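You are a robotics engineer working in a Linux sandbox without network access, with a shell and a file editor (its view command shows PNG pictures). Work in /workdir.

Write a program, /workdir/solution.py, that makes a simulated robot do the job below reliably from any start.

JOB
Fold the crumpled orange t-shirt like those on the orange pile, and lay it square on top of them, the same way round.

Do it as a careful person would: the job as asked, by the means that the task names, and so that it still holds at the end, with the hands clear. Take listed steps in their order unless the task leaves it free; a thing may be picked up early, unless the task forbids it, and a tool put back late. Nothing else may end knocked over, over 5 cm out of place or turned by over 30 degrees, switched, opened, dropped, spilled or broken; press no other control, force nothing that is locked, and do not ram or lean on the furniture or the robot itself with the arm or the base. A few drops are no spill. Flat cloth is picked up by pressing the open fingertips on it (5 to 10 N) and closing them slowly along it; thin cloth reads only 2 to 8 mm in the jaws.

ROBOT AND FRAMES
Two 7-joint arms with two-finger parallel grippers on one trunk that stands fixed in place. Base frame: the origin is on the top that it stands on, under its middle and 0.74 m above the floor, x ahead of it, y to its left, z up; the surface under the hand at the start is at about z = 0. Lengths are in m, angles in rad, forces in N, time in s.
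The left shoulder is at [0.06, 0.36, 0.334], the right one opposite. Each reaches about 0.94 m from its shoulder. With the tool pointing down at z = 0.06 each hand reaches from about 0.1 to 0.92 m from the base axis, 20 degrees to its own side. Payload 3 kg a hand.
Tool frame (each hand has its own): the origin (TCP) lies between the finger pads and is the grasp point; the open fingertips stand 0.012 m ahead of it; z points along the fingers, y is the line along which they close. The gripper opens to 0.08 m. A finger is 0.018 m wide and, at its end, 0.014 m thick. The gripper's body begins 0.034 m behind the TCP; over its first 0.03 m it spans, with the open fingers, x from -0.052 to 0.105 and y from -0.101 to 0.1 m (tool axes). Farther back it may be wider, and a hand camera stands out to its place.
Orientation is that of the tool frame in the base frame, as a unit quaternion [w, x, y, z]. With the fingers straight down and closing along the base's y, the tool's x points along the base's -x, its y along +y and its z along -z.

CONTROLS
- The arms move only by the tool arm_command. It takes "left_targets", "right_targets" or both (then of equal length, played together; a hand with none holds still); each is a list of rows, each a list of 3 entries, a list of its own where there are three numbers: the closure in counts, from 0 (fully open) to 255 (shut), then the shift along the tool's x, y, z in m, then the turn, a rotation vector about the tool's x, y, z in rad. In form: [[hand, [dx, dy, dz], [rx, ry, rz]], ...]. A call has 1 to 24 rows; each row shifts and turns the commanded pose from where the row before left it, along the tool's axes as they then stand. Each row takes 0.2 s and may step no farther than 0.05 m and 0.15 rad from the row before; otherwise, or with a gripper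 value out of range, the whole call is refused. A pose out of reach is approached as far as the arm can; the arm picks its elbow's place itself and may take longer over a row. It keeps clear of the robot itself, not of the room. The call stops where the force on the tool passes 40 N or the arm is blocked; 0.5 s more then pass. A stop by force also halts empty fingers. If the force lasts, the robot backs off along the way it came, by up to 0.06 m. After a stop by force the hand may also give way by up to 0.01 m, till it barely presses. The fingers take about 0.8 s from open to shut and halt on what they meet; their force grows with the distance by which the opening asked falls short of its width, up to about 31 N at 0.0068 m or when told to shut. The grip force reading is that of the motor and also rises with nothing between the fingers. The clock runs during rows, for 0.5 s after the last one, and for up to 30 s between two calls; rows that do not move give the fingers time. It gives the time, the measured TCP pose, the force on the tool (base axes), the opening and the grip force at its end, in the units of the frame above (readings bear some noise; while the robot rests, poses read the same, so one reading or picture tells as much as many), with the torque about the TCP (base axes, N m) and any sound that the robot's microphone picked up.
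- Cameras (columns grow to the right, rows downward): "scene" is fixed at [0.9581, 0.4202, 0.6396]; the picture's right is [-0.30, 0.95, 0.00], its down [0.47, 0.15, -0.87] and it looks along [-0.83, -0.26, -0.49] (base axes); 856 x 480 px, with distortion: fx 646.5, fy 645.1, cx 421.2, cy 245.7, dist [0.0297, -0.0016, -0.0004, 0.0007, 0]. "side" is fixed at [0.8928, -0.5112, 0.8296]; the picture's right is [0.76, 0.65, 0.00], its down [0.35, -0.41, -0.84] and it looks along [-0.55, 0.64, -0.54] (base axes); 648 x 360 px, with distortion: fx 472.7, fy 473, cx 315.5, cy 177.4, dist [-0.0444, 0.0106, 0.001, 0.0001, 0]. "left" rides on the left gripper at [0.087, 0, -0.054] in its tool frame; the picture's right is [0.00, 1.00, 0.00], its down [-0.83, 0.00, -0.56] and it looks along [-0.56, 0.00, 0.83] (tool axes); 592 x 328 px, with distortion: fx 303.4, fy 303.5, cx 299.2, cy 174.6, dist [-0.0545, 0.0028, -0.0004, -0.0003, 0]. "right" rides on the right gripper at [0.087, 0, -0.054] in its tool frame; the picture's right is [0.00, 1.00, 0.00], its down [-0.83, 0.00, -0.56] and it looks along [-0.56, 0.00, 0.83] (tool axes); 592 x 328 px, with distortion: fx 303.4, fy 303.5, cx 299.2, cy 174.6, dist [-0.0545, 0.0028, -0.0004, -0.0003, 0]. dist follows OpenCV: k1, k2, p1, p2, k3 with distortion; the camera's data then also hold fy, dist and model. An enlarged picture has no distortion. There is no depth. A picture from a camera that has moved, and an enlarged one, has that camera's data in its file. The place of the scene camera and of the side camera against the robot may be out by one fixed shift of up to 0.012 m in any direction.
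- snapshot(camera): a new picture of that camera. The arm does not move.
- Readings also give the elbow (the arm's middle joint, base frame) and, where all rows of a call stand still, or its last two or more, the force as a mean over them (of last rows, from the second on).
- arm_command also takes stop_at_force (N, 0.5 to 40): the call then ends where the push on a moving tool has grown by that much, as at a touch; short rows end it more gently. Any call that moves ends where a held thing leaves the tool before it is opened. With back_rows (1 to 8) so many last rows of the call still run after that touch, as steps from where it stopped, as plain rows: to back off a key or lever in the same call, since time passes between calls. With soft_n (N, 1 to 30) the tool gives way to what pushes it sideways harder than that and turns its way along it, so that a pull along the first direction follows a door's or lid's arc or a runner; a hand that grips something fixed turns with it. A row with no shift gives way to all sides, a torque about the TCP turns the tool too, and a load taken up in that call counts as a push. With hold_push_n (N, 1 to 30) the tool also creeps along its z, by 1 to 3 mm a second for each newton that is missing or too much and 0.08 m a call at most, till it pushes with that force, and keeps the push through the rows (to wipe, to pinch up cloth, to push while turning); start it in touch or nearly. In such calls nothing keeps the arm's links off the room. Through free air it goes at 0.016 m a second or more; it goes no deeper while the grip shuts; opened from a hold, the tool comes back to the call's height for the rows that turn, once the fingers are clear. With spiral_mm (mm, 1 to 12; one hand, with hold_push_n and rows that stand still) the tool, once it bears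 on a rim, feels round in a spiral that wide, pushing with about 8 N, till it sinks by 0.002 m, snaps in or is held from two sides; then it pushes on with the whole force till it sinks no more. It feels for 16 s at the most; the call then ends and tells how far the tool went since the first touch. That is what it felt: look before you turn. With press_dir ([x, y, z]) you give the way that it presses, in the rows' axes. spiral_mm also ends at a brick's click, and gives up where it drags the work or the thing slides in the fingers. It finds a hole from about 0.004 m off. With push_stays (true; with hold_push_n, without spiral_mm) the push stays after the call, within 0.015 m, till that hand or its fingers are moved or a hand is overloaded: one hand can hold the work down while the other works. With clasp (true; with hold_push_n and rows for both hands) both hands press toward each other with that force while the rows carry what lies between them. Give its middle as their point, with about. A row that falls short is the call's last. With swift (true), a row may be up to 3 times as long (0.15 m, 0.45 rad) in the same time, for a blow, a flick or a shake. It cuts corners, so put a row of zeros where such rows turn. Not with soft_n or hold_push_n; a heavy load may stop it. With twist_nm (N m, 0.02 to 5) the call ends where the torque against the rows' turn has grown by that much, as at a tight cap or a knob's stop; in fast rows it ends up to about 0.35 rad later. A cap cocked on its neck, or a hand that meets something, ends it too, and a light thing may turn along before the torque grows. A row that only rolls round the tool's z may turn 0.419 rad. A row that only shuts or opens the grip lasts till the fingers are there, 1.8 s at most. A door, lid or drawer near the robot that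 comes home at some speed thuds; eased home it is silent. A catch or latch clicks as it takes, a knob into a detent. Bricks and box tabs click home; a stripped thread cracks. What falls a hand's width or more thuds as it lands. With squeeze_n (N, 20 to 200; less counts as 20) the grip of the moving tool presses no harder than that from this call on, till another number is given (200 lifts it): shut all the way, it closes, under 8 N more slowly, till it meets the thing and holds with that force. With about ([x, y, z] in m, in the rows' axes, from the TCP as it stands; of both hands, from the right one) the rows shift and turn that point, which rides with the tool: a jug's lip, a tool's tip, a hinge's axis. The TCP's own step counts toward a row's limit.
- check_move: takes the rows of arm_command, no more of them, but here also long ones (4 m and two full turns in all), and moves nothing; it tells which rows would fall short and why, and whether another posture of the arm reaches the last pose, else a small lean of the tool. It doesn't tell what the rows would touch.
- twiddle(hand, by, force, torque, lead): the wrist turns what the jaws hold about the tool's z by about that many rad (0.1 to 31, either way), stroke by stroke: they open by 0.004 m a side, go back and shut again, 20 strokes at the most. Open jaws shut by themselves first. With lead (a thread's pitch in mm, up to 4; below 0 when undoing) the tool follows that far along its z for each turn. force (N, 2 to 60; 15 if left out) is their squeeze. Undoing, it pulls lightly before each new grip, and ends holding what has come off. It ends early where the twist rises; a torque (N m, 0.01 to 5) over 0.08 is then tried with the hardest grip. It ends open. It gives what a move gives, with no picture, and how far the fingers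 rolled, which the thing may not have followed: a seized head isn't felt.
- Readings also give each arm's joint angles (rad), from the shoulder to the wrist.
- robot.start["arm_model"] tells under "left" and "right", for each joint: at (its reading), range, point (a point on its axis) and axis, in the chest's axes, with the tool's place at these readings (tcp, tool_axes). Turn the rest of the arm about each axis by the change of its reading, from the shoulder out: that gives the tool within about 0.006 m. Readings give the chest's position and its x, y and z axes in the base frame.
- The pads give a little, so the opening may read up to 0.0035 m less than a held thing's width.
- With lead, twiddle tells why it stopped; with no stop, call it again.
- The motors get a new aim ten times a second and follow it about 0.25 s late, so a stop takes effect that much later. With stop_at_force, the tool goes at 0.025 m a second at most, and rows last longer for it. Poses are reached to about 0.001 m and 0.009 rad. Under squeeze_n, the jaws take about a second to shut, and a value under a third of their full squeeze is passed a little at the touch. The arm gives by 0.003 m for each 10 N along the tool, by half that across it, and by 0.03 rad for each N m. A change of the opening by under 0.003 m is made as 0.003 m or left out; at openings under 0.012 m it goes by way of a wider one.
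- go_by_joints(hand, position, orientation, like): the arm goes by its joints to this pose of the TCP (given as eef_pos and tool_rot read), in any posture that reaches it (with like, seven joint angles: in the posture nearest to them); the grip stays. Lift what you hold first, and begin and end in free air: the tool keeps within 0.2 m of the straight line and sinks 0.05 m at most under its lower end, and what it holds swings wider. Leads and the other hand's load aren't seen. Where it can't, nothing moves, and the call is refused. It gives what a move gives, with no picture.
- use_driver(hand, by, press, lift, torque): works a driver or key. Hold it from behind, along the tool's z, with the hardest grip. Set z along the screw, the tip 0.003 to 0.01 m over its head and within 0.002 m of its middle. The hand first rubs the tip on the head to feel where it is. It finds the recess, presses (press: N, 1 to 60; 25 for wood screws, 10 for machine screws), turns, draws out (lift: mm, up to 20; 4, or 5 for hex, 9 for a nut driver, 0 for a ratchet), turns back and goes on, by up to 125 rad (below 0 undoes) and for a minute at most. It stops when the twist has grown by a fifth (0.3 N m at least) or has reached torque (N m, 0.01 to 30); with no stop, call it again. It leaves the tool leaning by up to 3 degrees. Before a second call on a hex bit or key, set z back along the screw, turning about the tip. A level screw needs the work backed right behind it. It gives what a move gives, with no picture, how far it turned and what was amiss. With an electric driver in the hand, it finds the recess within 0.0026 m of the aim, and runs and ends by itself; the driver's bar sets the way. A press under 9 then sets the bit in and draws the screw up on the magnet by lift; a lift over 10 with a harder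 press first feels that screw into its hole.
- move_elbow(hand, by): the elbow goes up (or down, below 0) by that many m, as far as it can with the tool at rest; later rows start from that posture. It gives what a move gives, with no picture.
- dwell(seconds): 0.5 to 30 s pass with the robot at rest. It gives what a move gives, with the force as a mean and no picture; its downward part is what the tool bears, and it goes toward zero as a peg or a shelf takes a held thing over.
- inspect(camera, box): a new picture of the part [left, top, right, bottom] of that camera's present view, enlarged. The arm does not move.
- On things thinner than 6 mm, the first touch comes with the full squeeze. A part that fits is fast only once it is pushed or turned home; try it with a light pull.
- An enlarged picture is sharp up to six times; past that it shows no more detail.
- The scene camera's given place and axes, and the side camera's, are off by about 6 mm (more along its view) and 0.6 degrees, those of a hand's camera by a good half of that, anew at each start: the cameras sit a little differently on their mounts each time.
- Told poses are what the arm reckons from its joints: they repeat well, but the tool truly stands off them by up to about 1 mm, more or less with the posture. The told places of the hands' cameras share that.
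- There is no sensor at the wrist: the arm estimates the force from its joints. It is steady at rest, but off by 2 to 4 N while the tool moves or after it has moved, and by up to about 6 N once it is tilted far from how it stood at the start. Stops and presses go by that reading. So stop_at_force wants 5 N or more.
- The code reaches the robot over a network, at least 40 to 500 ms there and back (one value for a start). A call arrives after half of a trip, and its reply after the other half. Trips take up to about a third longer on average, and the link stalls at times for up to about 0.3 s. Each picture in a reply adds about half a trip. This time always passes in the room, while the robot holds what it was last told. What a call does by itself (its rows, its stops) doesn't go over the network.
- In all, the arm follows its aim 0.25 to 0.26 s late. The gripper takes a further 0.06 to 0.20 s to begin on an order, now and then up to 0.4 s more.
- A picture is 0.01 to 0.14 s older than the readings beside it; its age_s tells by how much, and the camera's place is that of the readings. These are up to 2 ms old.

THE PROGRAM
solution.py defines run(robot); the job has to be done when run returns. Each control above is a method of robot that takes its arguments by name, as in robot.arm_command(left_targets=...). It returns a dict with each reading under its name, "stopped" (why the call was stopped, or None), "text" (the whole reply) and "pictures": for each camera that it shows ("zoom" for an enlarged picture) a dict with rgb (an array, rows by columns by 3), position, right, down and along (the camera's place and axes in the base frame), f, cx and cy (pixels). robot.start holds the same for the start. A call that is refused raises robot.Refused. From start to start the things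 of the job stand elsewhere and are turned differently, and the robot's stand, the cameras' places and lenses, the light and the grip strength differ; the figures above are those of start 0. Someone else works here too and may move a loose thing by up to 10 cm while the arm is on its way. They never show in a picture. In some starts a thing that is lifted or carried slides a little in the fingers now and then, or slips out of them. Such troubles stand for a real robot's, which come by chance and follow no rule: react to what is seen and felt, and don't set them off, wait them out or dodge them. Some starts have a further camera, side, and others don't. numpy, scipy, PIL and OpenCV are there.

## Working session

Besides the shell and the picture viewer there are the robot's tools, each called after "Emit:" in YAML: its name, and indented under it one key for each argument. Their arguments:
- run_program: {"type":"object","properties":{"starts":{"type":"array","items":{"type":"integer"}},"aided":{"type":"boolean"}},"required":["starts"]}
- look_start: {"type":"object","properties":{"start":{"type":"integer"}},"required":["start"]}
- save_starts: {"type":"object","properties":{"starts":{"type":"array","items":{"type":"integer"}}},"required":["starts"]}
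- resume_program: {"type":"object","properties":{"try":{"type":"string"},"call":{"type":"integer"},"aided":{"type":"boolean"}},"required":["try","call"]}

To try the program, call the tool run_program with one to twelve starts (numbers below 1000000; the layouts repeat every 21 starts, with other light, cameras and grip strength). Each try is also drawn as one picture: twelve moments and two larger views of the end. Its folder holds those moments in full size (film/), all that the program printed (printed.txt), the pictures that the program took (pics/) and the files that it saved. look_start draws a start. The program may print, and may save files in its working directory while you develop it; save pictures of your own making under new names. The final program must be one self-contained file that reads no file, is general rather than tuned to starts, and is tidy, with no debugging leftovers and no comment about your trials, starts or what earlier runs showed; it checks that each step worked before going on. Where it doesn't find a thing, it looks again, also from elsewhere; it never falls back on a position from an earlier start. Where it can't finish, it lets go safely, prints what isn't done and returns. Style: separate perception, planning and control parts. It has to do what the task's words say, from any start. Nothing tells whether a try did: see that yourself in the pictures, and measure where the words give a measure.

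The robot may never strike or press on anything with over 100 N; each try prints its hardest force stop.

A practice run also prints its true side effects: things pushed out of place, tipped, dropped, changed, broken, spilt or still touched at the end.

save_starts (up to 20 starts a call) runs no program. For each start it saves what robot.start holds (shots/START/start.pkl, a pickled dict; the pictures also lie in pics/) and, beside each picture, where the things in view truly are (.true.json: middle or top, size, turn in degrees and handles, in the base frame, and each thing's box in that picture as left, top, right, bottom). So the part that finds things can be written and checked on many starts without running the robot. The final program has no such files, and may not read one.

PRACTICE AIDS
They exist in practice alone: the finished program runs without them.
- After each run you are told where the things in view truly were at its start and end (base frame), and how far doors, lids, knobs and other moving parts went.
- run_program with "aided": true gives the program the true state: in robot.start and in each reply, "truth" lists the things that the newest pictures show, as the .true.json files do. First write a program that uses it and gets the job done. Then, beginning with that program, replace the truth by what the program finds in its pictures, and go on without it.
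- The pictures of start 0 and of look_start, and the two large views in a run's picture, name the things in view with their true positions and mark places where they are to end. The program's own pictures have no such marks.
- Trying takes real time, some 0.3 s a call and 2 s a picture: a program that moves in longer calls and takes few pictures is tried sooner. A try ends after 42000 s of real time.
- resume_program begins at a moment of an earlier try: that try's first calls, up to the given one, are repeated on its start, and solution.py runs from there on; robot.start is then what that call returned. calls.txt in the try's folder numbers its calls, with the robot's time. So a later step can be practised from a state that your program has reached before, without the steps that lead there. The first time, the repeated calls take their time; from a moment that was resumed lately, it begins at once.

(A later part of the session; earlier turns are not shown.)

View /workdir/pics/sheet0.png

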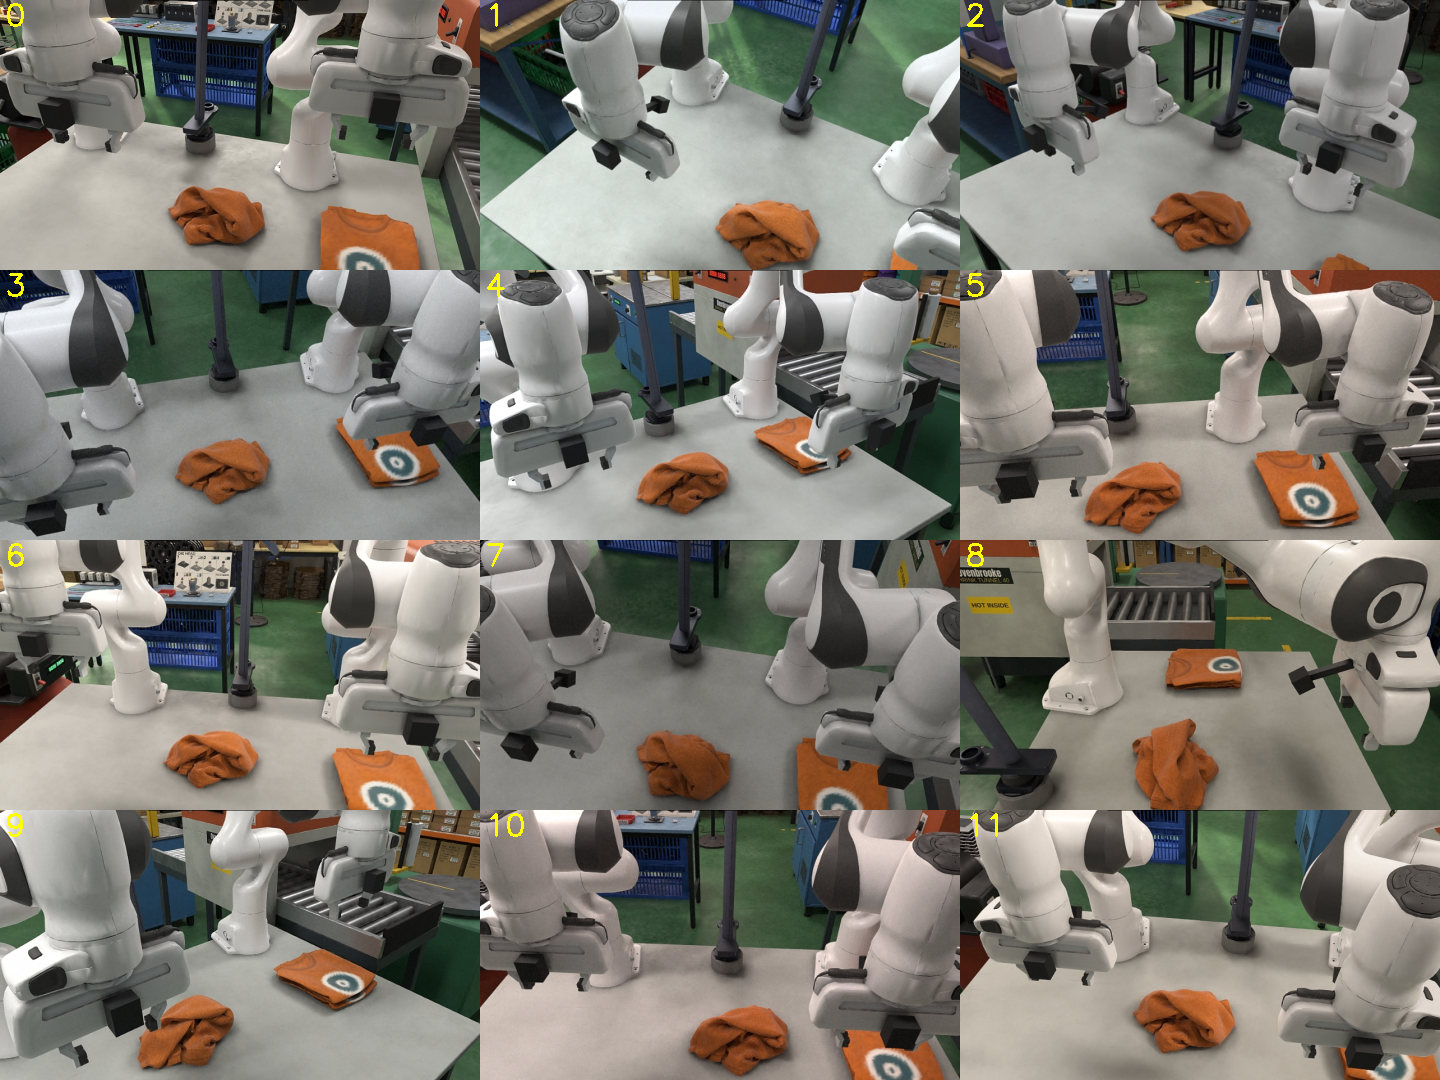

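View /workdir/pics/sheet1.png

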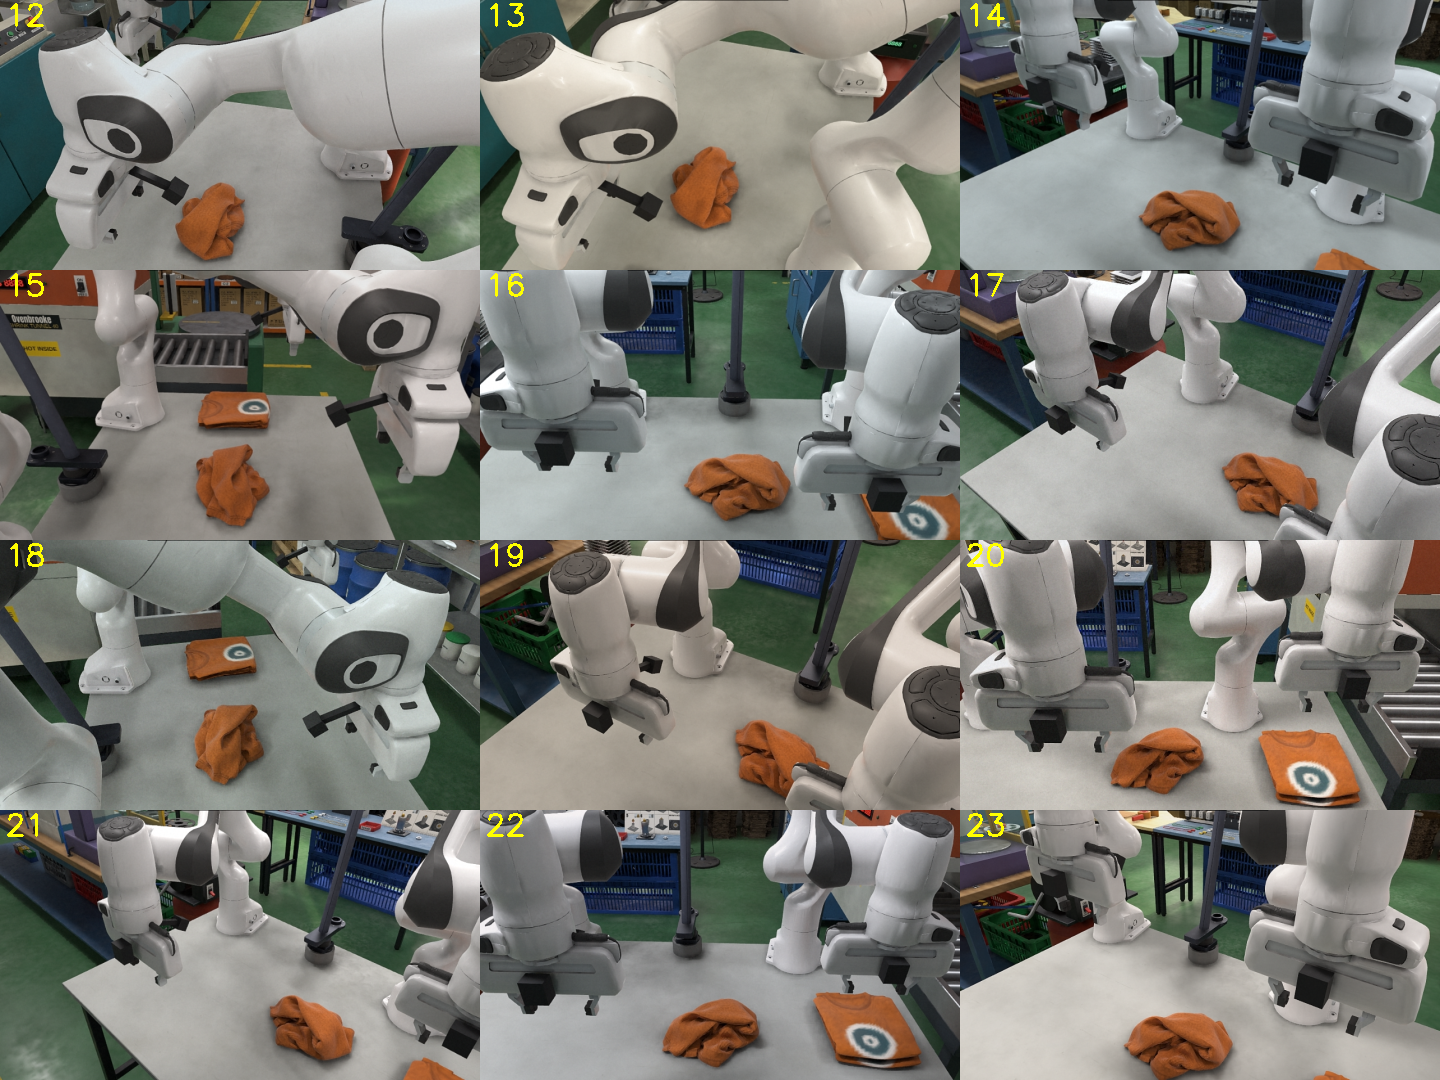

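```bash
cd /workdir; mkdir -p dev; cat > dev/geo.py <<'E'
import numpy as np, cv2, json, pickle, glob
def project(cam,P):
    P=np.asarray(P,float)-np.asarray(cam['position'])
    x=P@np.asarray(cam['right']);y=P@np.asarray(cam['down']);z=P@np.asarray(cam['along'])
    ok=z>1e-3; z=np.where(ok,z,1e-3)
    x=x/z;y=y/z
    r2=x*x+y*y
    if cam.get('dist') is not None:
        k1,k2,p1,p2,k3=cam['dist']
        s=1+k1*r2+k2*r2**2+k3*r2**3
        x,y=x*s+2*p1*x*y+p2*(r2+2*x*x),y*s+p1*(r2+2*y*y)+2*p2*x*y
    u=cam['f']*x+cam['cx'];v=cam.get('fy',cam['f'])*y+cam['cy']
    ok&=r2<2.5
    return np.stack([np.where(ok,u,-1e4),np.where(ok,v,-1e4)],-1)
def ortho(cam,x0,x1,y0,y1,res=0.002,z=0.0):
    xs=np.arange(x1,x0,-res);ys=np.arange(y1,y0,-res)
    X,Y=np.meshgrid(xs,ys,indexing='ij')
    uv=project(cam,np.stack([X,Y,np.full_like(X,z)],-1)).astype(np.float32)
    return cv2.remap(cam['rgb'],uv[...,0],uv[...,1],cv2.INTER_LINEAR)
def grid(im,x0,x1,y0,y1,res=0.002,step=0.1):
    im=im.copy()
    for x in np.arange(np.ceil(x0/step)*step,x1,step):
        r=int(round((x1-x)/res)); im[r:r+1,::4]=(255,255,0); cv2.putText(im,f'{x:.1f}',(2,r-2),0,0.4,(255,255,0),1)
    for y in np.arange(np.ceil(y0/step)*step,y1,step):
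        c=int(round((y1-y)/res)); im[::4,c:c+1]=(255,255,0); cv2.putText(im,f'{y:.1f}',(c+2,12),0,0.4,(255,255,0),1)
    return im
def load(path):
    cam=json.load(open(path[:-4]+'.json')); cam['rgb']=cv2.imread(path)[:,:,::-1].copy(); return cam
E
python3 - <<'E'
import sys; sys.path.insert(0,'dev')
from geo import *
ims=[]
for s in range(21):
    d=pickle.load(open(f'shots/{s}/start.pkl','rb'))
    for f in glob.glob(f'shots/{s}/pics/*.true.json'):
        t=[t for t in json.load(open(f))['things'] if t['name']=='orange t-shirt']
        if t: break
    t=t[0]; c=np.array(t['centre']); n=np.array(t['neck'])-c
    print(s,np.round(np.degrees(np.arctan2(n[1],n[0])),1),np.round(np.linalg.norm(n),3),np.round(np.linalg.norm(np.array(t['own_corners'])-c,axis=1),3), np.round(c-[.0,0,0],3))
for s,c in [(0,'side'),(0,'scene'),(4,'scene'),(4,'side'),(13,'scene'),(19,'scene')]:
    d=pickle.load(open(f'shots/{s}/start.pkl','rb'))
    B=(-0.3,0.9,-0.9,1.0)
    ims.append(grid(ortho(d['pictures'][c],*B,res=0.003),*B,res=0.003))
cv2.imwrite('pics/o.png',np.vstack([np.hstack(ims[i:i+2]) for i in (0,2,4)])[:,:,::-1])
E
```

```text
0 -107.7 0.125 [0.069 0.035 0.115 0.078] [0.316 0.18  0.032]
1 -82.0 0.125 [0.069 0.036 0.115 0.077] [0.399 0.113 0.032]
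2 -75.2 0.124 [0.069 0.035 0.115 0.077] [0.361 0.187 0.032]
3 -111.1 0.125 [0.069 0.036 0.115 0.078] [ 0.347 -0.057  0.032]
4 -116.4 0.125 [0.068 0.036 0.115 0.078] [ 0.304 -0.042  0.032]
5 -85.3 0.125 [0.069 0.035 0.115 0.077] [0.305 0.063 0.032]
6 -97.5 0.125 [0.068 0.036 0.116 0.078] [ 0.329 -0.033  0.032]
7 -119.9 0.125 [0.069 0.035 0.115 0.078] [0.393 0.106 0.032]
8 -87.2 0.125 [0.068 0.036 0.115 0.077] [0.298 0.077 0.032]
9 -99.5 0.125 [0.069 0.035 0.115 0.078] [ 0.315 -0.044  0.032]
10 -90.5 0.125 [0.069 0.036 0.116 0.078] [0.301 0.055 0.032]
11 -111.3 0.124 [0.069 0.036 0.115 0.078] [ 0.315 -0.112  0.032]
12 -105.2 0.125 [0.068 0.036 0.116 0.077] [ 0.402 -0.006  0.032]
13 -97.1 0.125 [0.068 0.036 0.115 0.077] [0.366 0.217 0.032]
14 -81.0 0.125 [0.068 0.036 0.115 0.077] [0.354 0.078 0.032]
15 -92.3 0.125 [0.068 0.035 0.116 0.077] [0.372 0.026 0.032]
16 -108.1 0.125 [0.069 0.035 0.115 0.078] [0.332 0.015 0.032]
17 -101.9 0.125 [0.069 0.035 0.115 0.078] [0.295 0.027 0.032]
18 -121.2 0.125 [0.069 0.035 0.115 0.077] [0.334 0.013 0.032]
19 -124.0 0.125 [0.069 0.036 0.115 0.078] [0.278 0.015 0.032]
20 -75.7 0.125 [0.068 0.036 0.115 0.077] [0.258 0.169 0.032]
```

View /workdir/pics/o.png

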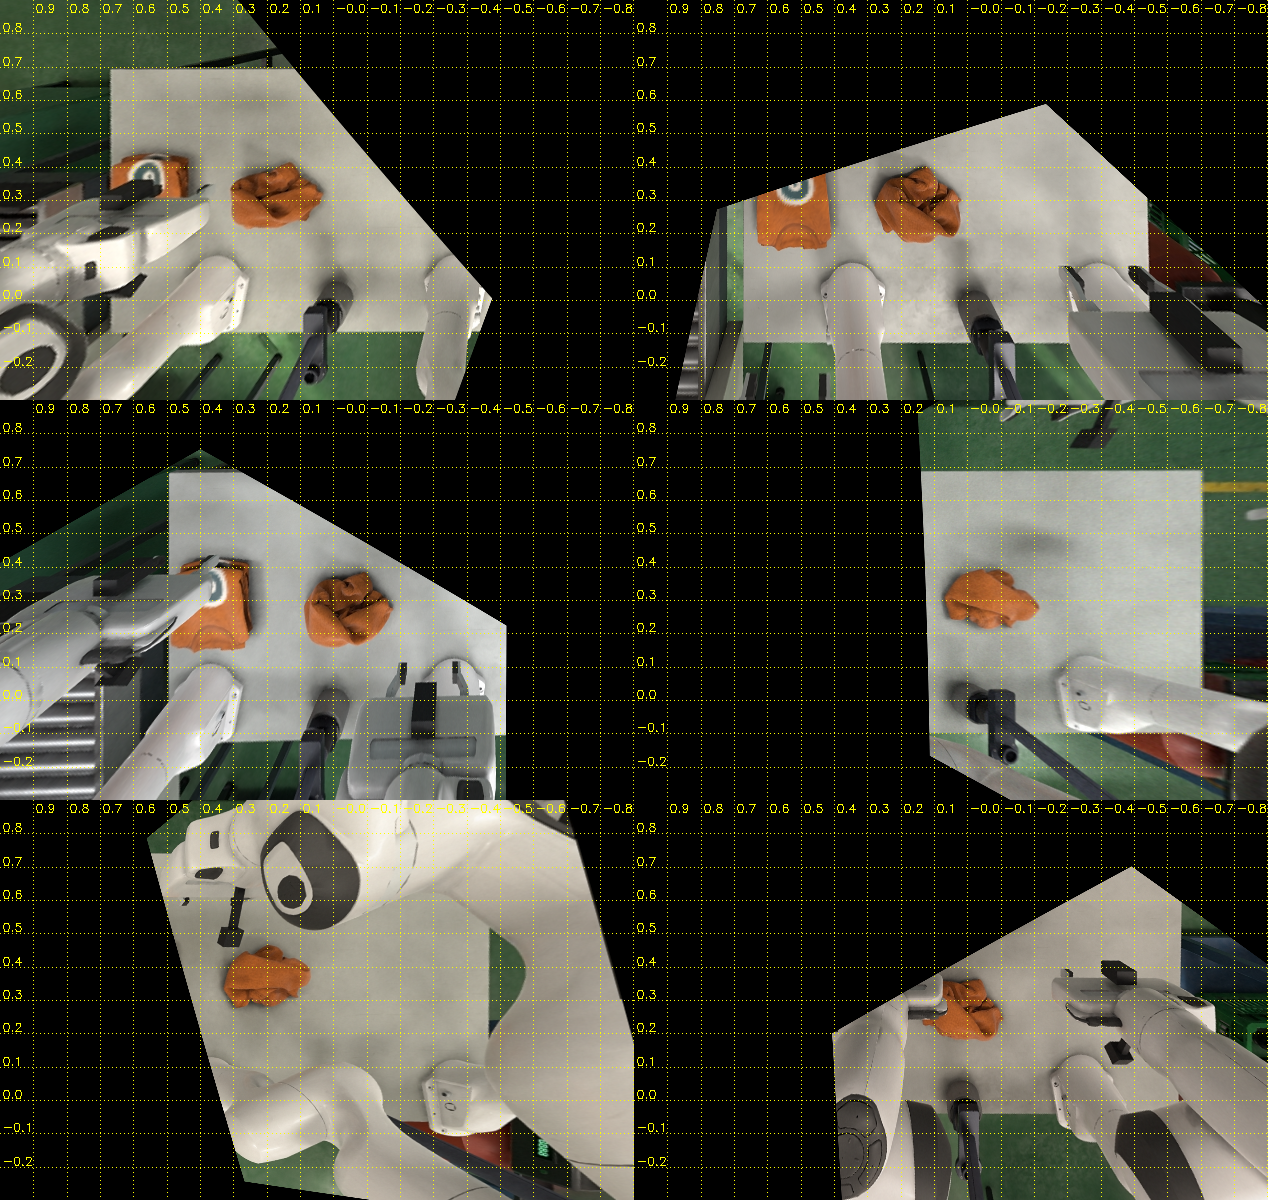

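```bash
cd /workdir; cat > dev/lib0.py <<'E'
import numpy as np, cv2, time, pickle
from scipy.spatial.transform import Rotation as Rot, Slerp
SIDES=('left','right')
DOWN=np.diag([-1.,1.,-1.])
def tool(yaw=0.,pitch=0.,roll=0.):
    """fingers down; pitch>0 tips the fingers back towards the robot; roll>0 tips them to +y; degrees"""
    return (Rot.from_euler('z',yaw,degrees=True)*Rot.from_euler('x',roll,degrees=True)*Rot.from_euler('y',pitch,degrees=True)).as_matrix()@DOWN
class Arms:
    def __init__(s,robot):
        s.robot=robot; s.state=robot.start
        s.grip={k:(0 if s.state[k+'_width']>0.04 else 255) for k in SIDES}
    def pos(s,k): return np.array(s.state[k+'_eef_pos'])
    def rot(s,k):
        q=s.state[k+'_tool_rot']; return Rot.from_quat([q[1],q[2],q[3],q[0]]).as_matrix()
    def play(s,paths,**kw):
        n=len(next(iter(paths.values())))
        for i in range(0,n,24):
            args={}
            for k,path in paths.items():
                p,R=s.pos(k),s.rot(k); rows=[]
                lim=2.98 if kw.get('swift') else 0.995
                for q,Q,g in path[i:i+24]:
                    d=R.T@(np.asarray(q)-p); w=Rot.from_matrix(R.T@Q).as_rotvec()
                    d*=min(1,0.05*lim/max(np.linalg.norm(d),1e-9)); w*=min(1,0.15*lim/max(np.linalg.norm(w),1e-9))
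                    rows.append([int(g),[float(v) for v in d],[float(v) for v in w]])
                    p=p+R@d; R=R@Rot.from_rotvec(w).as_matrix(); s.grip[k]=g
                args[k+'_targets']=rows
            s.state=s.robot.arm_command(**args,**kw)
            if s.state['stopped']:
                print('stopped:',s.state['stopped']); break
        return s.state
    def plan(s,legs,step=0.045,turn=0.14):
        """legs: list of dict side->(pos,R,grip) (None keeps); 'n': least rows; 'step'"""
        sides=[k for k in SIDES if any(k in l for l in legs)]
        cur={k:(s.pos(k),s.rot(k),s.grip[k]) for k in sides}; paths={k:[] for k in sides}
        for l in legs:
            goal={}; n=l.get('n',1)
            for k in sides:
                t=tuple(l.get(k,()))+(None,)*3
                goal[k]=tuple(c if v is None else v for c,v in zip(cur[k],t))
                n=max(n,int(np.ceil(np.linalg.norm(goal[k][0]-cur[k][0])/l.get('step',step))),int(np.ceil(Rot.from_matrix(cur[k][1].T@goal[k][1]).magnitude()/turn)))
            for k in sides:
                p,R,g=cur[k]; q,Q,h=goal[k]; w=Rot.from_matrix(R.T@Q).as_rotvec(); q=np.asarray(q,float)
                for i in range(1,n+1):
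                    f=i/n; paths[k].append((p+(q-p)*f,R@Rot.from_rotvec(w*f).as_matrix(),int(round(g+(h-g)*f))))
                cur[k]=(q,Q,h)
        return paths
    def go(s,*legs,step=0.045,**kw):
        return s.play(s.plan(legs,step,0.42 if kw.get('swift') else 0.14),**kw)
    def show(s,tag=''):
        st=s.state
        print(tag,'t=%.1f'%st['clock'],*[f"{k[0]}: p={st[k+'_eef_pos']} F={st[k+'_wrist_force']} w={st[k+'_width']} gf={st[k+'_gripper_force']}" for k in SIDES],list(st.get('pictures',{})))
        for t in st.get('truth',[]) if isinstance(st.get('truth',[]),list) else st['truth'].get('things',[]):
            if t['name']=='orange t-shirt': print('    ',{k:v for k,v in t.items() if k not in('name','box')})
def V(*a): return np.array(a,float)
E
cat > dev/e1.py <<'E'
def run(robot):
    A=Arms(robot); t0=time.time()
    A.go(dict(left=(V(0.30,0.53,0.40),tool(0,34)),right=(V(0.30,0.12,0.40),tool(0,34))))
    print(A.state['text']); A.show('look'); print(time.time()-t0)
    r=robot.inspect(camera='left',box=[148,40,444,288]); print(r['text'], {k:(v.shape if k=='rgb' else v) for k,v in r['pictures']['zoom'].items()})
    r=robot.inspect(camera='right',box=[0,0,592,328]); print({k:(v.shape if k=='rgb' else v) for k,v in r['pictures']['zoom'].items()})
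    r=robot.inspect(camera='right',box=[240,80,440,260]); print({k:(v.shape if k=='rgb' else v) for k,v in r['pictures']['zoom'].items()})
    r=robot.snapshot(camera='right'); print(r['text'], list(r))
    print(time.time()-t0)
    A.go(dict(left=(V(0.45,0.60,0.35),tool(-90,-30)),right=(V(0.30,0.18,0.15),tool())))
    A.show('above')
    A.go(dict(right=(V(0.30,0.18,0.03),)),step=0.03); A.show('down')
    A.go(dict(right=(None,None,255),n=8)); A.show('closed')
    A.go(dict(right=(V(0.40,0.0,0.65),))); A.show('up'); print(time.time()-t0)
    A.go(dict(left=(V(0.40,0.55,0.35),tool(-90,-56)))); A.show('view'); print(time.time()-t0)
    for c in ('left','scene','side'): robot.snapshot(camera=c)
E
cat dev/lib0.py dev/e1.py > solution.py
```

```text
(no output)
```

Emit:
run_program:
  starts: [0]
  aided: true

```text
start 0: the program ran to its end; ended at 21 s after 13 calls; force stops 0; side effects: club tee is still touched; picture: runs/003_start0/film.png
truly, at the start (base frame, m): orange t-shirt middle [0.316, 0.18, 0.032], its own corners (two of the hem, then the upper outer ends) [[0.282, 0.232, 0.002], [0.313, 0.163, 0.001], [0.282, 0.073, 0.007], [0.243, 0.159, 0.013]], the middle of its top edge [0.279, 0.064, 0.004], 19% lying open; folded orange t-shirt middle [0.319, 0.528, 0.031], turned 91.0 degrees; folded orange t-shirt middle [0.321, 0.536, 0.01], turned 89.0 degrees
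truly, at the end (base frame, m): orange t-shirt middle [0.418, 0.009, 0.561], its own corners (two of the hem, then the upper outer ends) [[0.379, 0.072, 0.363], [0.429, 0.012, 0.379], [0.437, -0.028, 0.517], [0.341, -0.03, 0.57]], the middle of its top edge [0.397, -0.064, 0.56], 13% lying open; folded orange t-shirt middle [0.319, 0.528, 0.031], turned 91.0 degrees; folded orange t-shirt middle [0.321, 0.536, 0.01], turned 89.0 degrees
), 'f': 543.7, 'cx': 220.9, 'cy': 172.4, 'age_s': 0.032, 'rgb': (328, 592, 3)}
taken ['stopped', 'text', 'taken', 'truth', 'pictures']
16.607819318771362
above t=7.4 l: p=[0.4504, 0.6006, 0.3496] F=[-0.3, 1.7, -0.1] w=0.0801 gf=0.1 r: p=[0.2993, 0.1815, 0.15] F=[0.3, 0.3, -1.7] w=0.0801 gf=0.2 []
     {'centre': [0.316, 0.18, 0.032], 'corners': [[0.242, 0.271, 0.014], [0.29, 0.049, 0.006], [0.408, 0.134, 0.002], [0.383, 0.262, 0.033]], 'top_z': 0.086, 'own_corners': [[0.282, 0.232, 0.002], [0.313, 0.163, 0.001], [0.282, 0.073, 0.007], [0.243, 0.159, 0.013]], 'lies_open': 0.19, 'neck': [0.279, 0.064, 0.004]}
down t=9.2 l: p=[0.45, 0.6003, 0.3493] F=[-0.5, 1.2, -0.5] w=0.0801 gf=0.1 r: p=[0.3011, 0.1813, 0.0332] F=[1.7, -0.6, 6.3] w=0.0797 gf=0.0 []
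     {'centre': [0.315, 0.183, 0.018], 'corners': [[0.242, 0.274, 0.016], [0.292, 0.048, 0.004], [0.413, 0.143, 0.002], [0.337, 0.296, 0.01]], 'top_z': 0.067, 'own_corners': [[0.282, 0.232, 0.001], [0.314, 0.163, 0.001], [0.282, 0.072, 0.004], [0.238, 0.161, 0.014]], 'lies_open': 0.2, 'neck': [0.279, 0.062, 0.002]}
closed t=13.7 l: p=[0.4501, 0.6003, 0.3493] F=[-0.5, 1.2, -0.3] w=0.0801 gf=0.1 r: p=[0.3007, 0.1816, 0.0327] F=[-0.3, 2.2, 6.3] w=0.0105 gf=29.7 []
     {'centre': [0.316, 0.179, 0.019], 'corners': [[0.234, 0.251, 0.013], [0.319, 0.051, 0.005], [0.42, 0.145, 0.002], [0.335, 0.279, 0.011]], 'top_z': 0.069, 'own_corners': [[0.281, 0.217, 0.001], [0.318, 0.155, 0.001], [0.287, 0.075, 0.011], [0.234, 0.15, 0.014]], 'lies_open': 0.18, 'neck': [0.287, 0.077, 0.022]}
up t=17.6 l: p=[0.4501, 0.6004, 0.3492] F=[-1.3, 1.2, -0.5] w=0.0801 gf=0.0 r: p=[0.3991, 0.001, 0.6482] F=[0.3, 0.6, -3.5] w=0.0102 gf=28.4 []
     {'centre': [0.419, 0.009, 0.56], 'corners': [[0.32, -0.024, 0.582], [0.477, -0.066, 0.569], [0.51, 0.031, 0.409], [0.392, 0.082, 0.381]], 'top_z': 0.677, 'own_corners': [[0.379, 0.067, 0.362], [0.429, 0.012, 0.379], [0.438, -0.025, 0.517], [0.341, -0.03, 0.57]], 'lies_open': 0.12, 'neck': [0.397, -0.066, 0.56]}
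508.869512796402
view t=19.2 l: p=[0.4002, 0.5503, 0.35] F=[0.5, 1.6, 0.0] w=0.0801 gf=0.0 r: p=[0.3988, 0.0011, 0.6484] F=[0.4, 0.5, -3.9] w=0.0102 gf=27.9 []
     {'centre': [0.418, 0.009, 0.561], 'corners': [[0.32, -0.024, 0.582], [0.476, -0.066, 0.569], [0.509, 0.032, 0.409], [0.4, 0.091, 0.386]], 'top_z': 0.677, 'own_corners': [[0.378, 0.072, 0.363], [0.428, 0.012, 0.379], [0.437, -0.027, 0.517], [0.34, -0.031, 0.571]], 'lies_open': 0.12, 'neck': [0.397, -0.065, 0.56]}
563.3999416828156
```

```bash
cd /workdir; ls -laR runs | head -80; cat runs/003_start0/calls.txt; cut -c1-400 runs/003_start0/printed.txt | head -90
```

```text
runs:
total 12
drwxr-xr-x 3 agent agent 4096 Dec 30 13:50 .
drwxr-xr-x 7 agent agent 4096 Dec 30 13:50 ..
drwxr-xr-x 4 agent agent 4096 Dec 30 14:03 003_start0

runs/003_start0:
total 1096
drwxr-xr-x 4 agent agent    4096 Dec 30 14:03 .
drwxr-xr-x 3 agent agent    4096 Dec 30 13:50 ..
-rw-r--r-- 1 agent agent     246 Jan  1  1970 calls.txt
drwxr-xr-x 2 agent agent    4096 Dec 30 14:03 film
-rw-r--r-- 1 agent agent 1083996 Jan  1  1970 film.png
drwxr-xr-x 2 agent agent    4096 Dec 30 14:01 pics
-rw-r--r-- 1 agent agent    4569 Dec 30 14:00 printed.txt
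-rw-r--r-- 1 agent agent    4431 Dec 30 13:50 solution.py

runs/003_start0/film:
total 3280
drwxr-xr-x 2 agent agent   4096 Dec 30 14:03 .
drwxr-xr-x 4 agent agent   4096 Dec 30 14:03 ..
-rw-r--r-- 1 agent agent 278130 Jan  1  1970 00_0s.png
-rw-r--r-- 1 agent agent 278130 Jan  1  1970 01_0s.png
-rw-r--r-- 1 agent agent 282485 Jan  1  1970 02_7s.png
-rw-r--r-- 1 agent agent 282485 Jan  1  1970 03_7s.png
-rw-r--r-- 1 agent agent 282386 Jan  1  1970 04_14s.png
-rw-r--r-- 1 agent agent 282386 Jan  1  1970 05_14s.png
-rw-r--r-- 1 agent agent 272842 Jan  1  1970 06_19s.png
-rw-r--r-- 1 agent agent 272842 Jan  1  1970 07_19s.png
-rw-r--r-- 1 agent agent 278505 Jan  1  1970 08_20s.png
-rw-r--r-- 1 agent agent 278505 Jan  1  1970 09_20s.png
-rw-r--r-- 1 agent agent 277748 Jan  1  1970 10_21s.png
-rw-r--r-- 1 agent agent 277748 Jan  1  1970 11_21s.png

runs/003_start0/pics:
total 3288
drwxr-xr-x 2 agent agent   4096 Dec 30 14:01 .
drwxr-xr-x 4 agent agent   4096 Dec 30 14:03 ..
-rw-r--r-- 1 agent agent    274 Jan  1  1970 000_left.json
-rw-r--r-- 1 agent agent 217502 Jan  1  1970 000_left.png
-rw-r--r-- 1 agent agent    274 Jan  1  1970 000_right.json
-rw-r--r-- 1 agent agent 188828 Jan  1  1970 000_right.png
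-rw-r--r-- 1 agent agent    276 Jan  1  1970 000_scene.json
-rw-r--r-- 1 agent agent 541329 Jan  1  1970 000_scene.png
-rw-r--r-- 1 agent agent    275 Jan  1  1970 000_side.json
-rw-r--r-- 1 agent agent 354777 Jan  1  1970 000_side.png
-rw-r--r-- 1 agent agent    191 Jan  1  1970 002_zoom.json
-rw-r--r-- 1 agent agent 222805 Jan  1  1970 002_zoom.png
-rw-r--r-- 1 agent agent    191 Jan  1  1970 003_zoom.json
-rw-r--r-- 1 agent agent 202839 Jan  1  1970 003_zoom.png
-rw-r--r-- 1 agent agent    191 Jan  1  1970 004_zoom.json
-rw-r--r-- 1 agent agent 195742 Jan  1  1970 004_zoom.png
-rw-r--r-- 1 agent agent    270 Jan  1  1970 005_right.json
-rw-r--r-- 1 agent agent 201388 Jan  1  1970 005_right.png
-rw-r--r-- 1 agent agent    269 Jan  1  1970 014_left.json
-rw-r--r-- 1 agent agent 261150 Jan  1  1970 014_left.png
-rw-r--r-- 1 agent agent    276 Jan  1  1970 015_scene.json
-rw-r--r-- 1 agent agent 537583 Jan  1  1970 015_scene.png
-rw-r--r-- 1 agent agent    275 Jan  1  1970 016_side.json
-rw-r--r-- 1 agent agent 362665 Jan  1  1970 016_side.png
1 2.2 s arm_command
2 2.5 s inspect
3 2.9 s inspect
4 3.2 s inspect
5 3.7 s snapshot
6 7.4 s arm_command
7 9.2 s arm_command
8 13.7 s arm_command
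9 17.6 s arm_command
10 19.2 s arm_command
11 19.5 s snapshot
12 19.9 s snapshot
13 20.3 s snapshot
clock: 2.2
left_eef_pos: [0.2999, 0.5301, 0.4008]
left_tool_rot: [-0.291, 0.002, 0.957, -0.002]
left_wrist_force: [3.1, -0.3, 0.4]
left_moment: [-0.04, 0.24, -0.06]
left_width: 0.0801
left_gripper_force: 0.1
left_joint angles: [-0.368, -0.48, -0.056, 2.351, -0.257, 1.817, -0.408]
left_elbow: [-0.01, 0.338, 0.652]
right_eef_pos: [0.2994, 0.1196, 0.4002]
right_tool_rot: [-0.291, 0.003, 0.957, -0.001]
right_wrist_force: [1.4, -0.3, -2.2]
right_moment: [0.18, 0.17, 0.01]
right_width: 0.0801
right_gripper_force: 0.1
right_joint angles: [0.7, 0.134, 0.246, 1.738, 0.438, 1.635, 0.902]
right_elbow: [0.14, -0.2662, 0.637]
left joints allow a turn about the tool's z of: [4.712, -3.142]
right joints allow a turn about the tool's z of: [1.047, -4.538]
chest position: [0.0002, 0.0001, 0.334]
chest axes: [[1.0, 0.0, 0.0], [0.0, 1.0, 0.0], [0.0, 0.0, 1.0]]
look t=2.2 l: p=[0.2999, 0.5301, 0.4008] F=[3.1, -0.3, 0.4] w=0.0801 gf=0.1 r: p=[0.2994, 0.1196, 0.4002] F=[1.4, -0.3, -2.2] w=0.0801 gf=0.1 []
     {'centre': [0.316, 0.18, 0.032], 'corners': [[0.242, 0.271, 0.014], [0.29, 0.049, 0.006], [0.408, 0.134, 0.002], [0.383, 0.262, 0.033]], 'top_z': 0.086, 'own_corners': [[0.282, 0.232, 0.002], [0.313, 0.163, 0.001], [0.282, 0.073, 0.007], [0.243, 0.159, 0.013]], 'lies_open': 0.19, 'neck': [0.279, 0.064, 0.004]}
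8.516753196716309
1.29 times; it has an f, cx and cy of its own {'position': array([0.2585, 0.5312, 0.4921]), 'right': array([ 0.0012,  1.    , -0.0049]), 'down': array([ 1.    , -0.0012,  0.0052]), 'along': array([ 0.0052, -0.0049, -1.    ]), 'f': 392.4, 'cx': 300.2, 'cy': 178.1, 'age_s': 0.026, 'rgb': (328, 592, 3)}
{'position': array([0.2593, 0.1201, 0.4924]), 'right': array([ 0.0036,  1.    , -0.0033]), 'down': array([ 1.    , -0.0036,  0.0046]), 'along': array([ 0.0046, -0.0033, -1.    ]), 'f': 280.7, 'cx': 299.1, 'cy': 174.7, 'age_s': 0.031, 'rgb': (328, 592, 3)}
{'position': array([0.2593, 0.1201, 0.4924]), 'right': array([ 0.0036,  1.    , -0.0033]), 'down': array([ 1.    , -0.0036,  0.0047]), 'along': array([ 0.0046, -0.0033, -1.    ]), 'f': 543.7, 'cx': 220.9, 'cy': 172.4, 'age_s': 0.032, 'rgb': (328, 592, 3)}
taken ['stopped', 'text', 'taken', 'truth', 'pictures']
16.607819318771362
above t=7.4 l: p=[0.4504, 0.6006, 0.3496] F=[-0.3, 1.7, -0.1] w=0.0801 gf=0.1 r: p=[0.2993, 0.1815, 0.15] F=[0.3, 0.3, -1.7] w=0.0801 gf=0.2 []
     {'centre': [0.316, 0.18, 0.032], 'corners': [[0.242, 0.271, 0.014], [0.29, 0.049, 0.006], [0.408, 0.134, 0.002], [0.383, 0.262, 0.033]], 'top_z': 0.086, 'own_corners': [[0.282, 0.232, 0.002], [0.313, 0.163, 0.001], [0.282, 0.073, 0.007], [0.243, 0.159, 0.013]], 'lies_open': 0.19, 'neck': [0.279, 0.064, 0.004]}
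down t=9.2 l: p=[0.45, 0.6003, 0.3493] F=[-0.5, 1.2, -0.5] w=0.0801 gf=0.1 r: p=[0.3011, 0.1813, 0.0332] F=[1.7, -0.6, 6.3] w=0.0797 gf=0.0 []
     {'centre': [0.315, 0.183, 0.018], 'corners': [[0.242, 0.274, 0.016], [0.292, 0.048, 0.004], [0.413, 0.143, 0.002], [0.337, 0.296, 0.01]], 'top_z': 0.067, 'own_corners': [[0.282, 0.232, 0.001], [0.314, 0.163, 0.001], [0.282, 0.072, 0.004], [0.238, 0.161, 0.014]], 'lies_open': 0.2, 'neck': [0.279, 0.062, 0.002]}
closed t=13.7 l: p=[0.4501, 0.6003, 0.3493] F=[-0.5, 1.2, -0.3] w=0.0801 gf=0.1 r: p=[0.3007, 0.1816, 0.0327] F=[-0.3, 2.2, 6.3] w=0.0105 gf=29.7 []
     {'centre': [0.316, 0.179, 0.019], 'corners': [[0.234, 0.251, 0.013], [0.319, 0.051, 0.005], [0.42, 0.145, 0.002], [0.335, 0.279, 0.011]], 'top_z': 0.069, 'own_corners': [[0.281, 0.217, 0.001], [0.318, 0.155, 0.001], [0.287, 0.075, 0.011], [0.234, 0.15, 0.014]], 'lies_open': 0.18, 'neck': [0.287, 0.077, 0.022]}
up t=17.6 l: p=[0.4501, 0.6004, 0.3492] F=[-1.3, 1.2, -0.5] w=0.0801 gf=0.0 r: p=[0.3991, 0.001, 0.6482] F=[0.3, 0.6, -3.5] w=0.0102 gf=28.4 []
     {'centre': [0.419, 0.009, 0.56], 'corners': [[0.32, -0.024, 0.582], [0.477, -0.066, 0.569], [0.51, 0.031, 0.409], [0.392, 0.082, 0.381]], 'top_z': 0.677, 'own_corners': [[0.379, 0.067, 0.362], [0.429, 0.012, 0.379], [0.438, -0.025, 0.517], [0.341, -0.03, 0.57]], 'lies_open': 0.12, 'neck': [0.397, -0.066, 0.56]}
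508.869512796402
view t=19.2 l: p=[0.4002, 0.5503, 0.35] F=[0.5, 1.6, 0.0] w=0.0801 gf=0.0 r: p=[0.3988, 0.0011, 0.6484] F=[0.4, 0.5, -3.9] w=0.0102 gf=27.9 []
     {'centre': [0.418, 0.009, 0.561], 'corners': [[0.32, -0.024, 0.582], [0.476, -0.066, 0.569], [0.509, 0.032, 0.409], [0.4, 0.091, 0.386]], 'top_z': 0.677, 'own_corners': [[0.378, 0.072, 0.363], [0.428, 0.012, 0.379], [0.437, -0.027, 0.517], [0.34, -0.031, 0.571]], 'lies_open': 0.12, 'neck': [0.397, -0.065, 0.56]}
563.3999416828156
```

View /workdir/runs/003_start0/film.png

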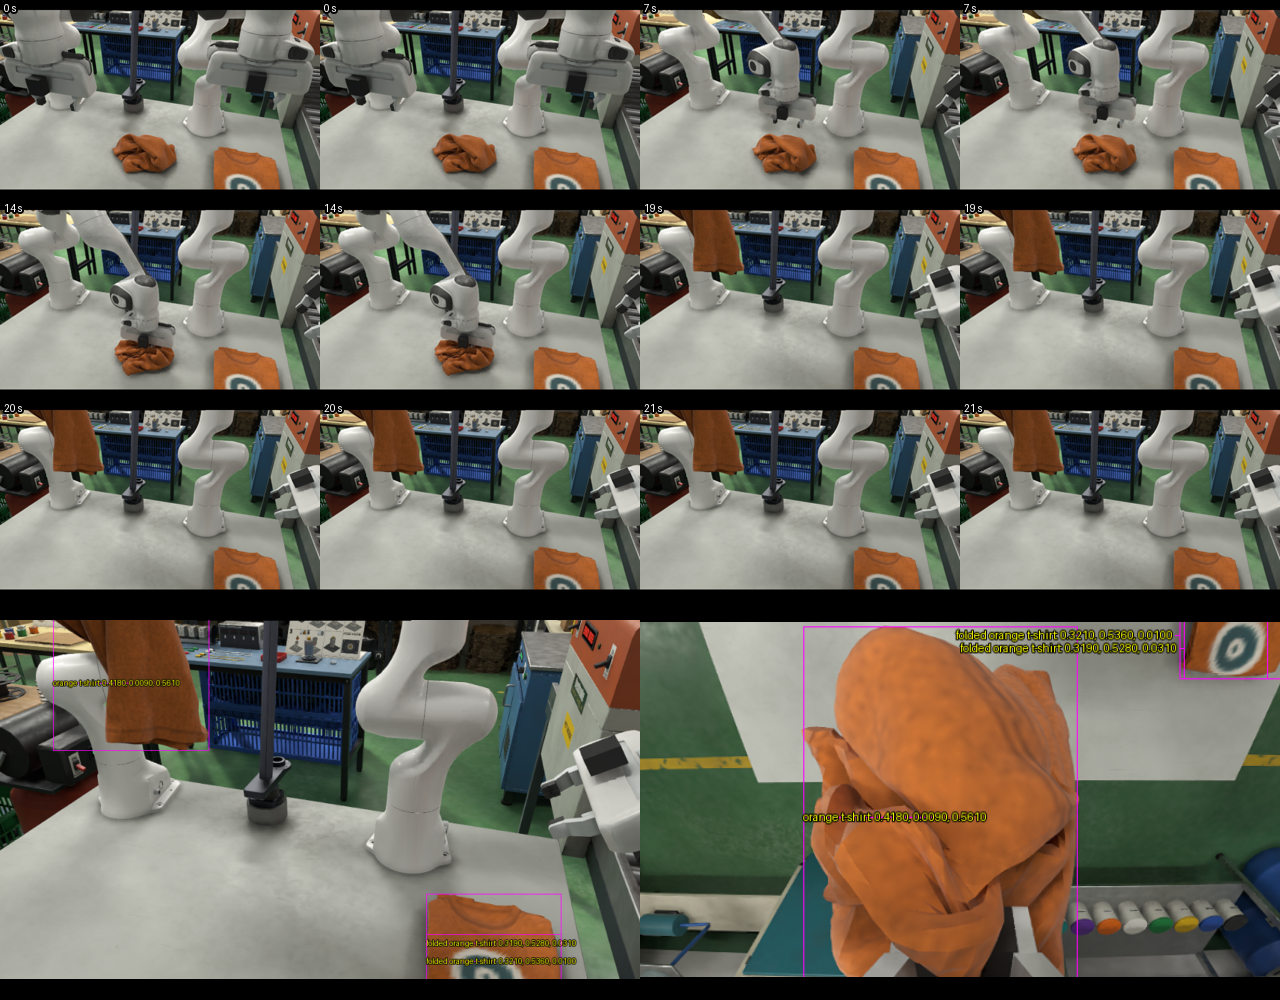

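```bash
cd /workdir; python3 - <<'E'
import cv2, numpy as np
p='runs/003_start0/pics/'
ims=[cv2.imread(p+n) for n in ['002_zoom.png','003_zoom.png','004_zoom.png','005_right.png','014_left.png','016_side.png']]
ims=[cv2.resize(i,(740,410),interpolation=cv2.INTER_CUBIC) for i in ims]
cv2.imwrite('pics/o.png',np.vstack([np.hstack(ims[i:i+2]) for i in (0,2,4)]))
E
```

```text
(no output)
```

View /workdir/pics/o.png

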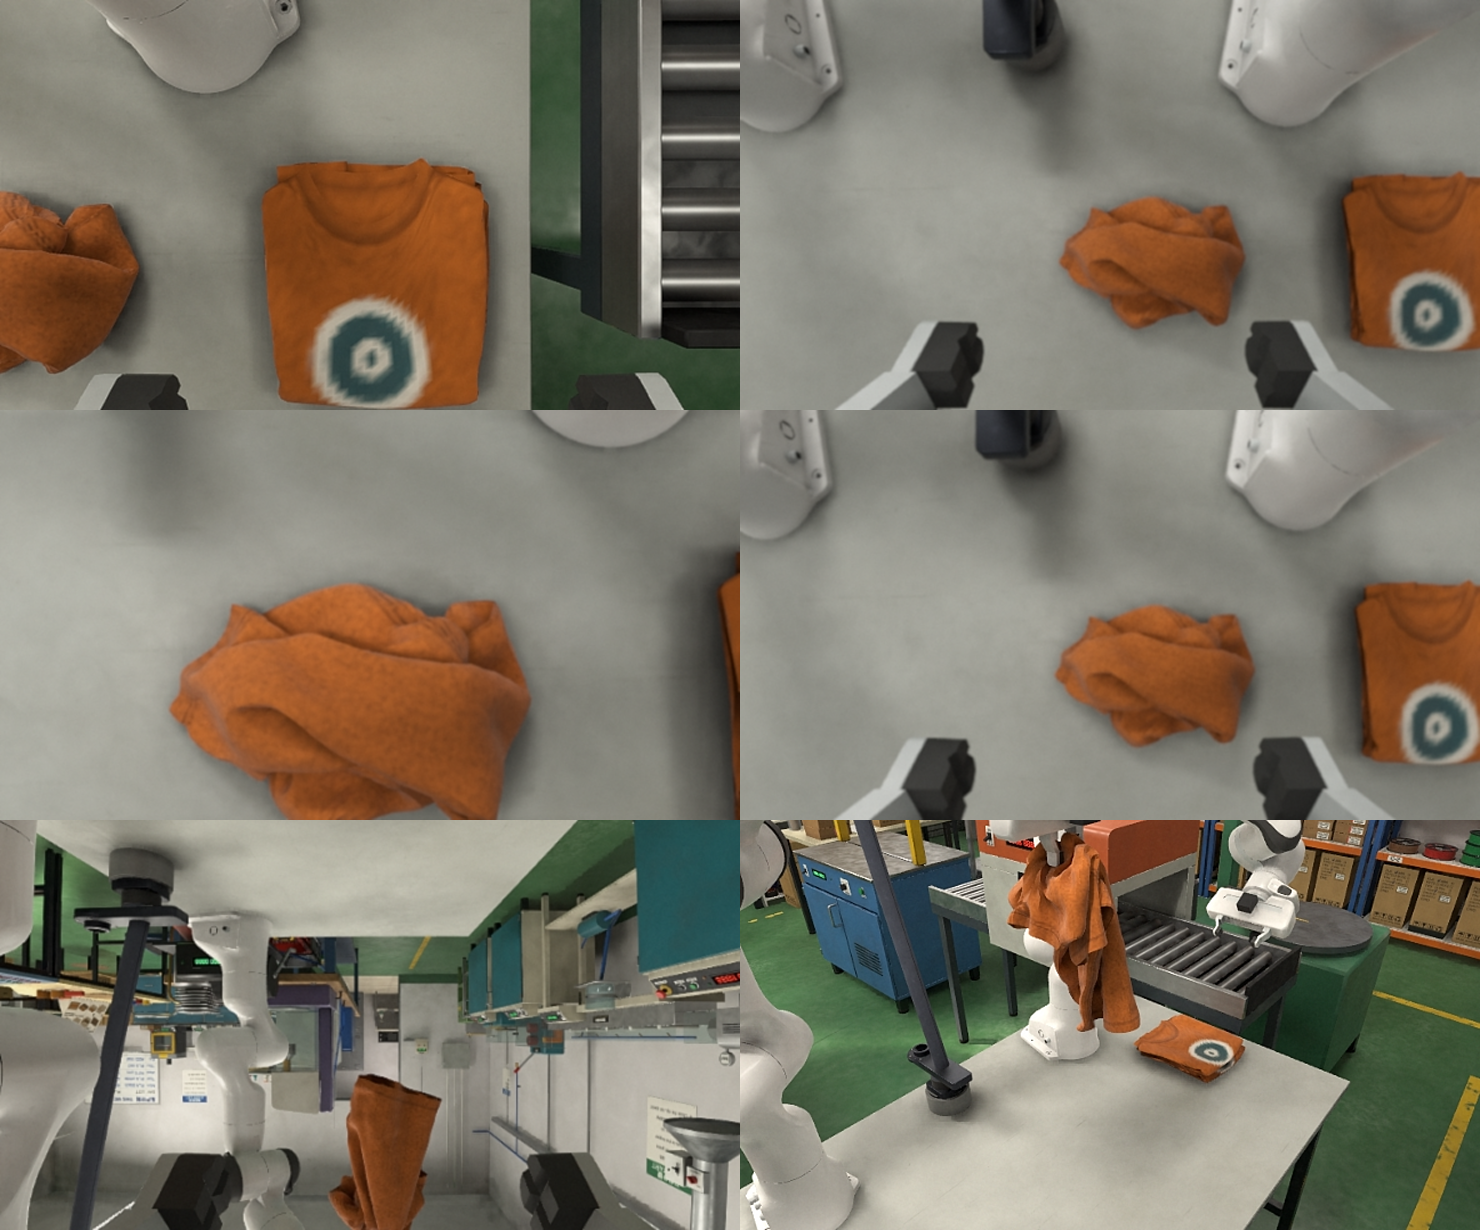

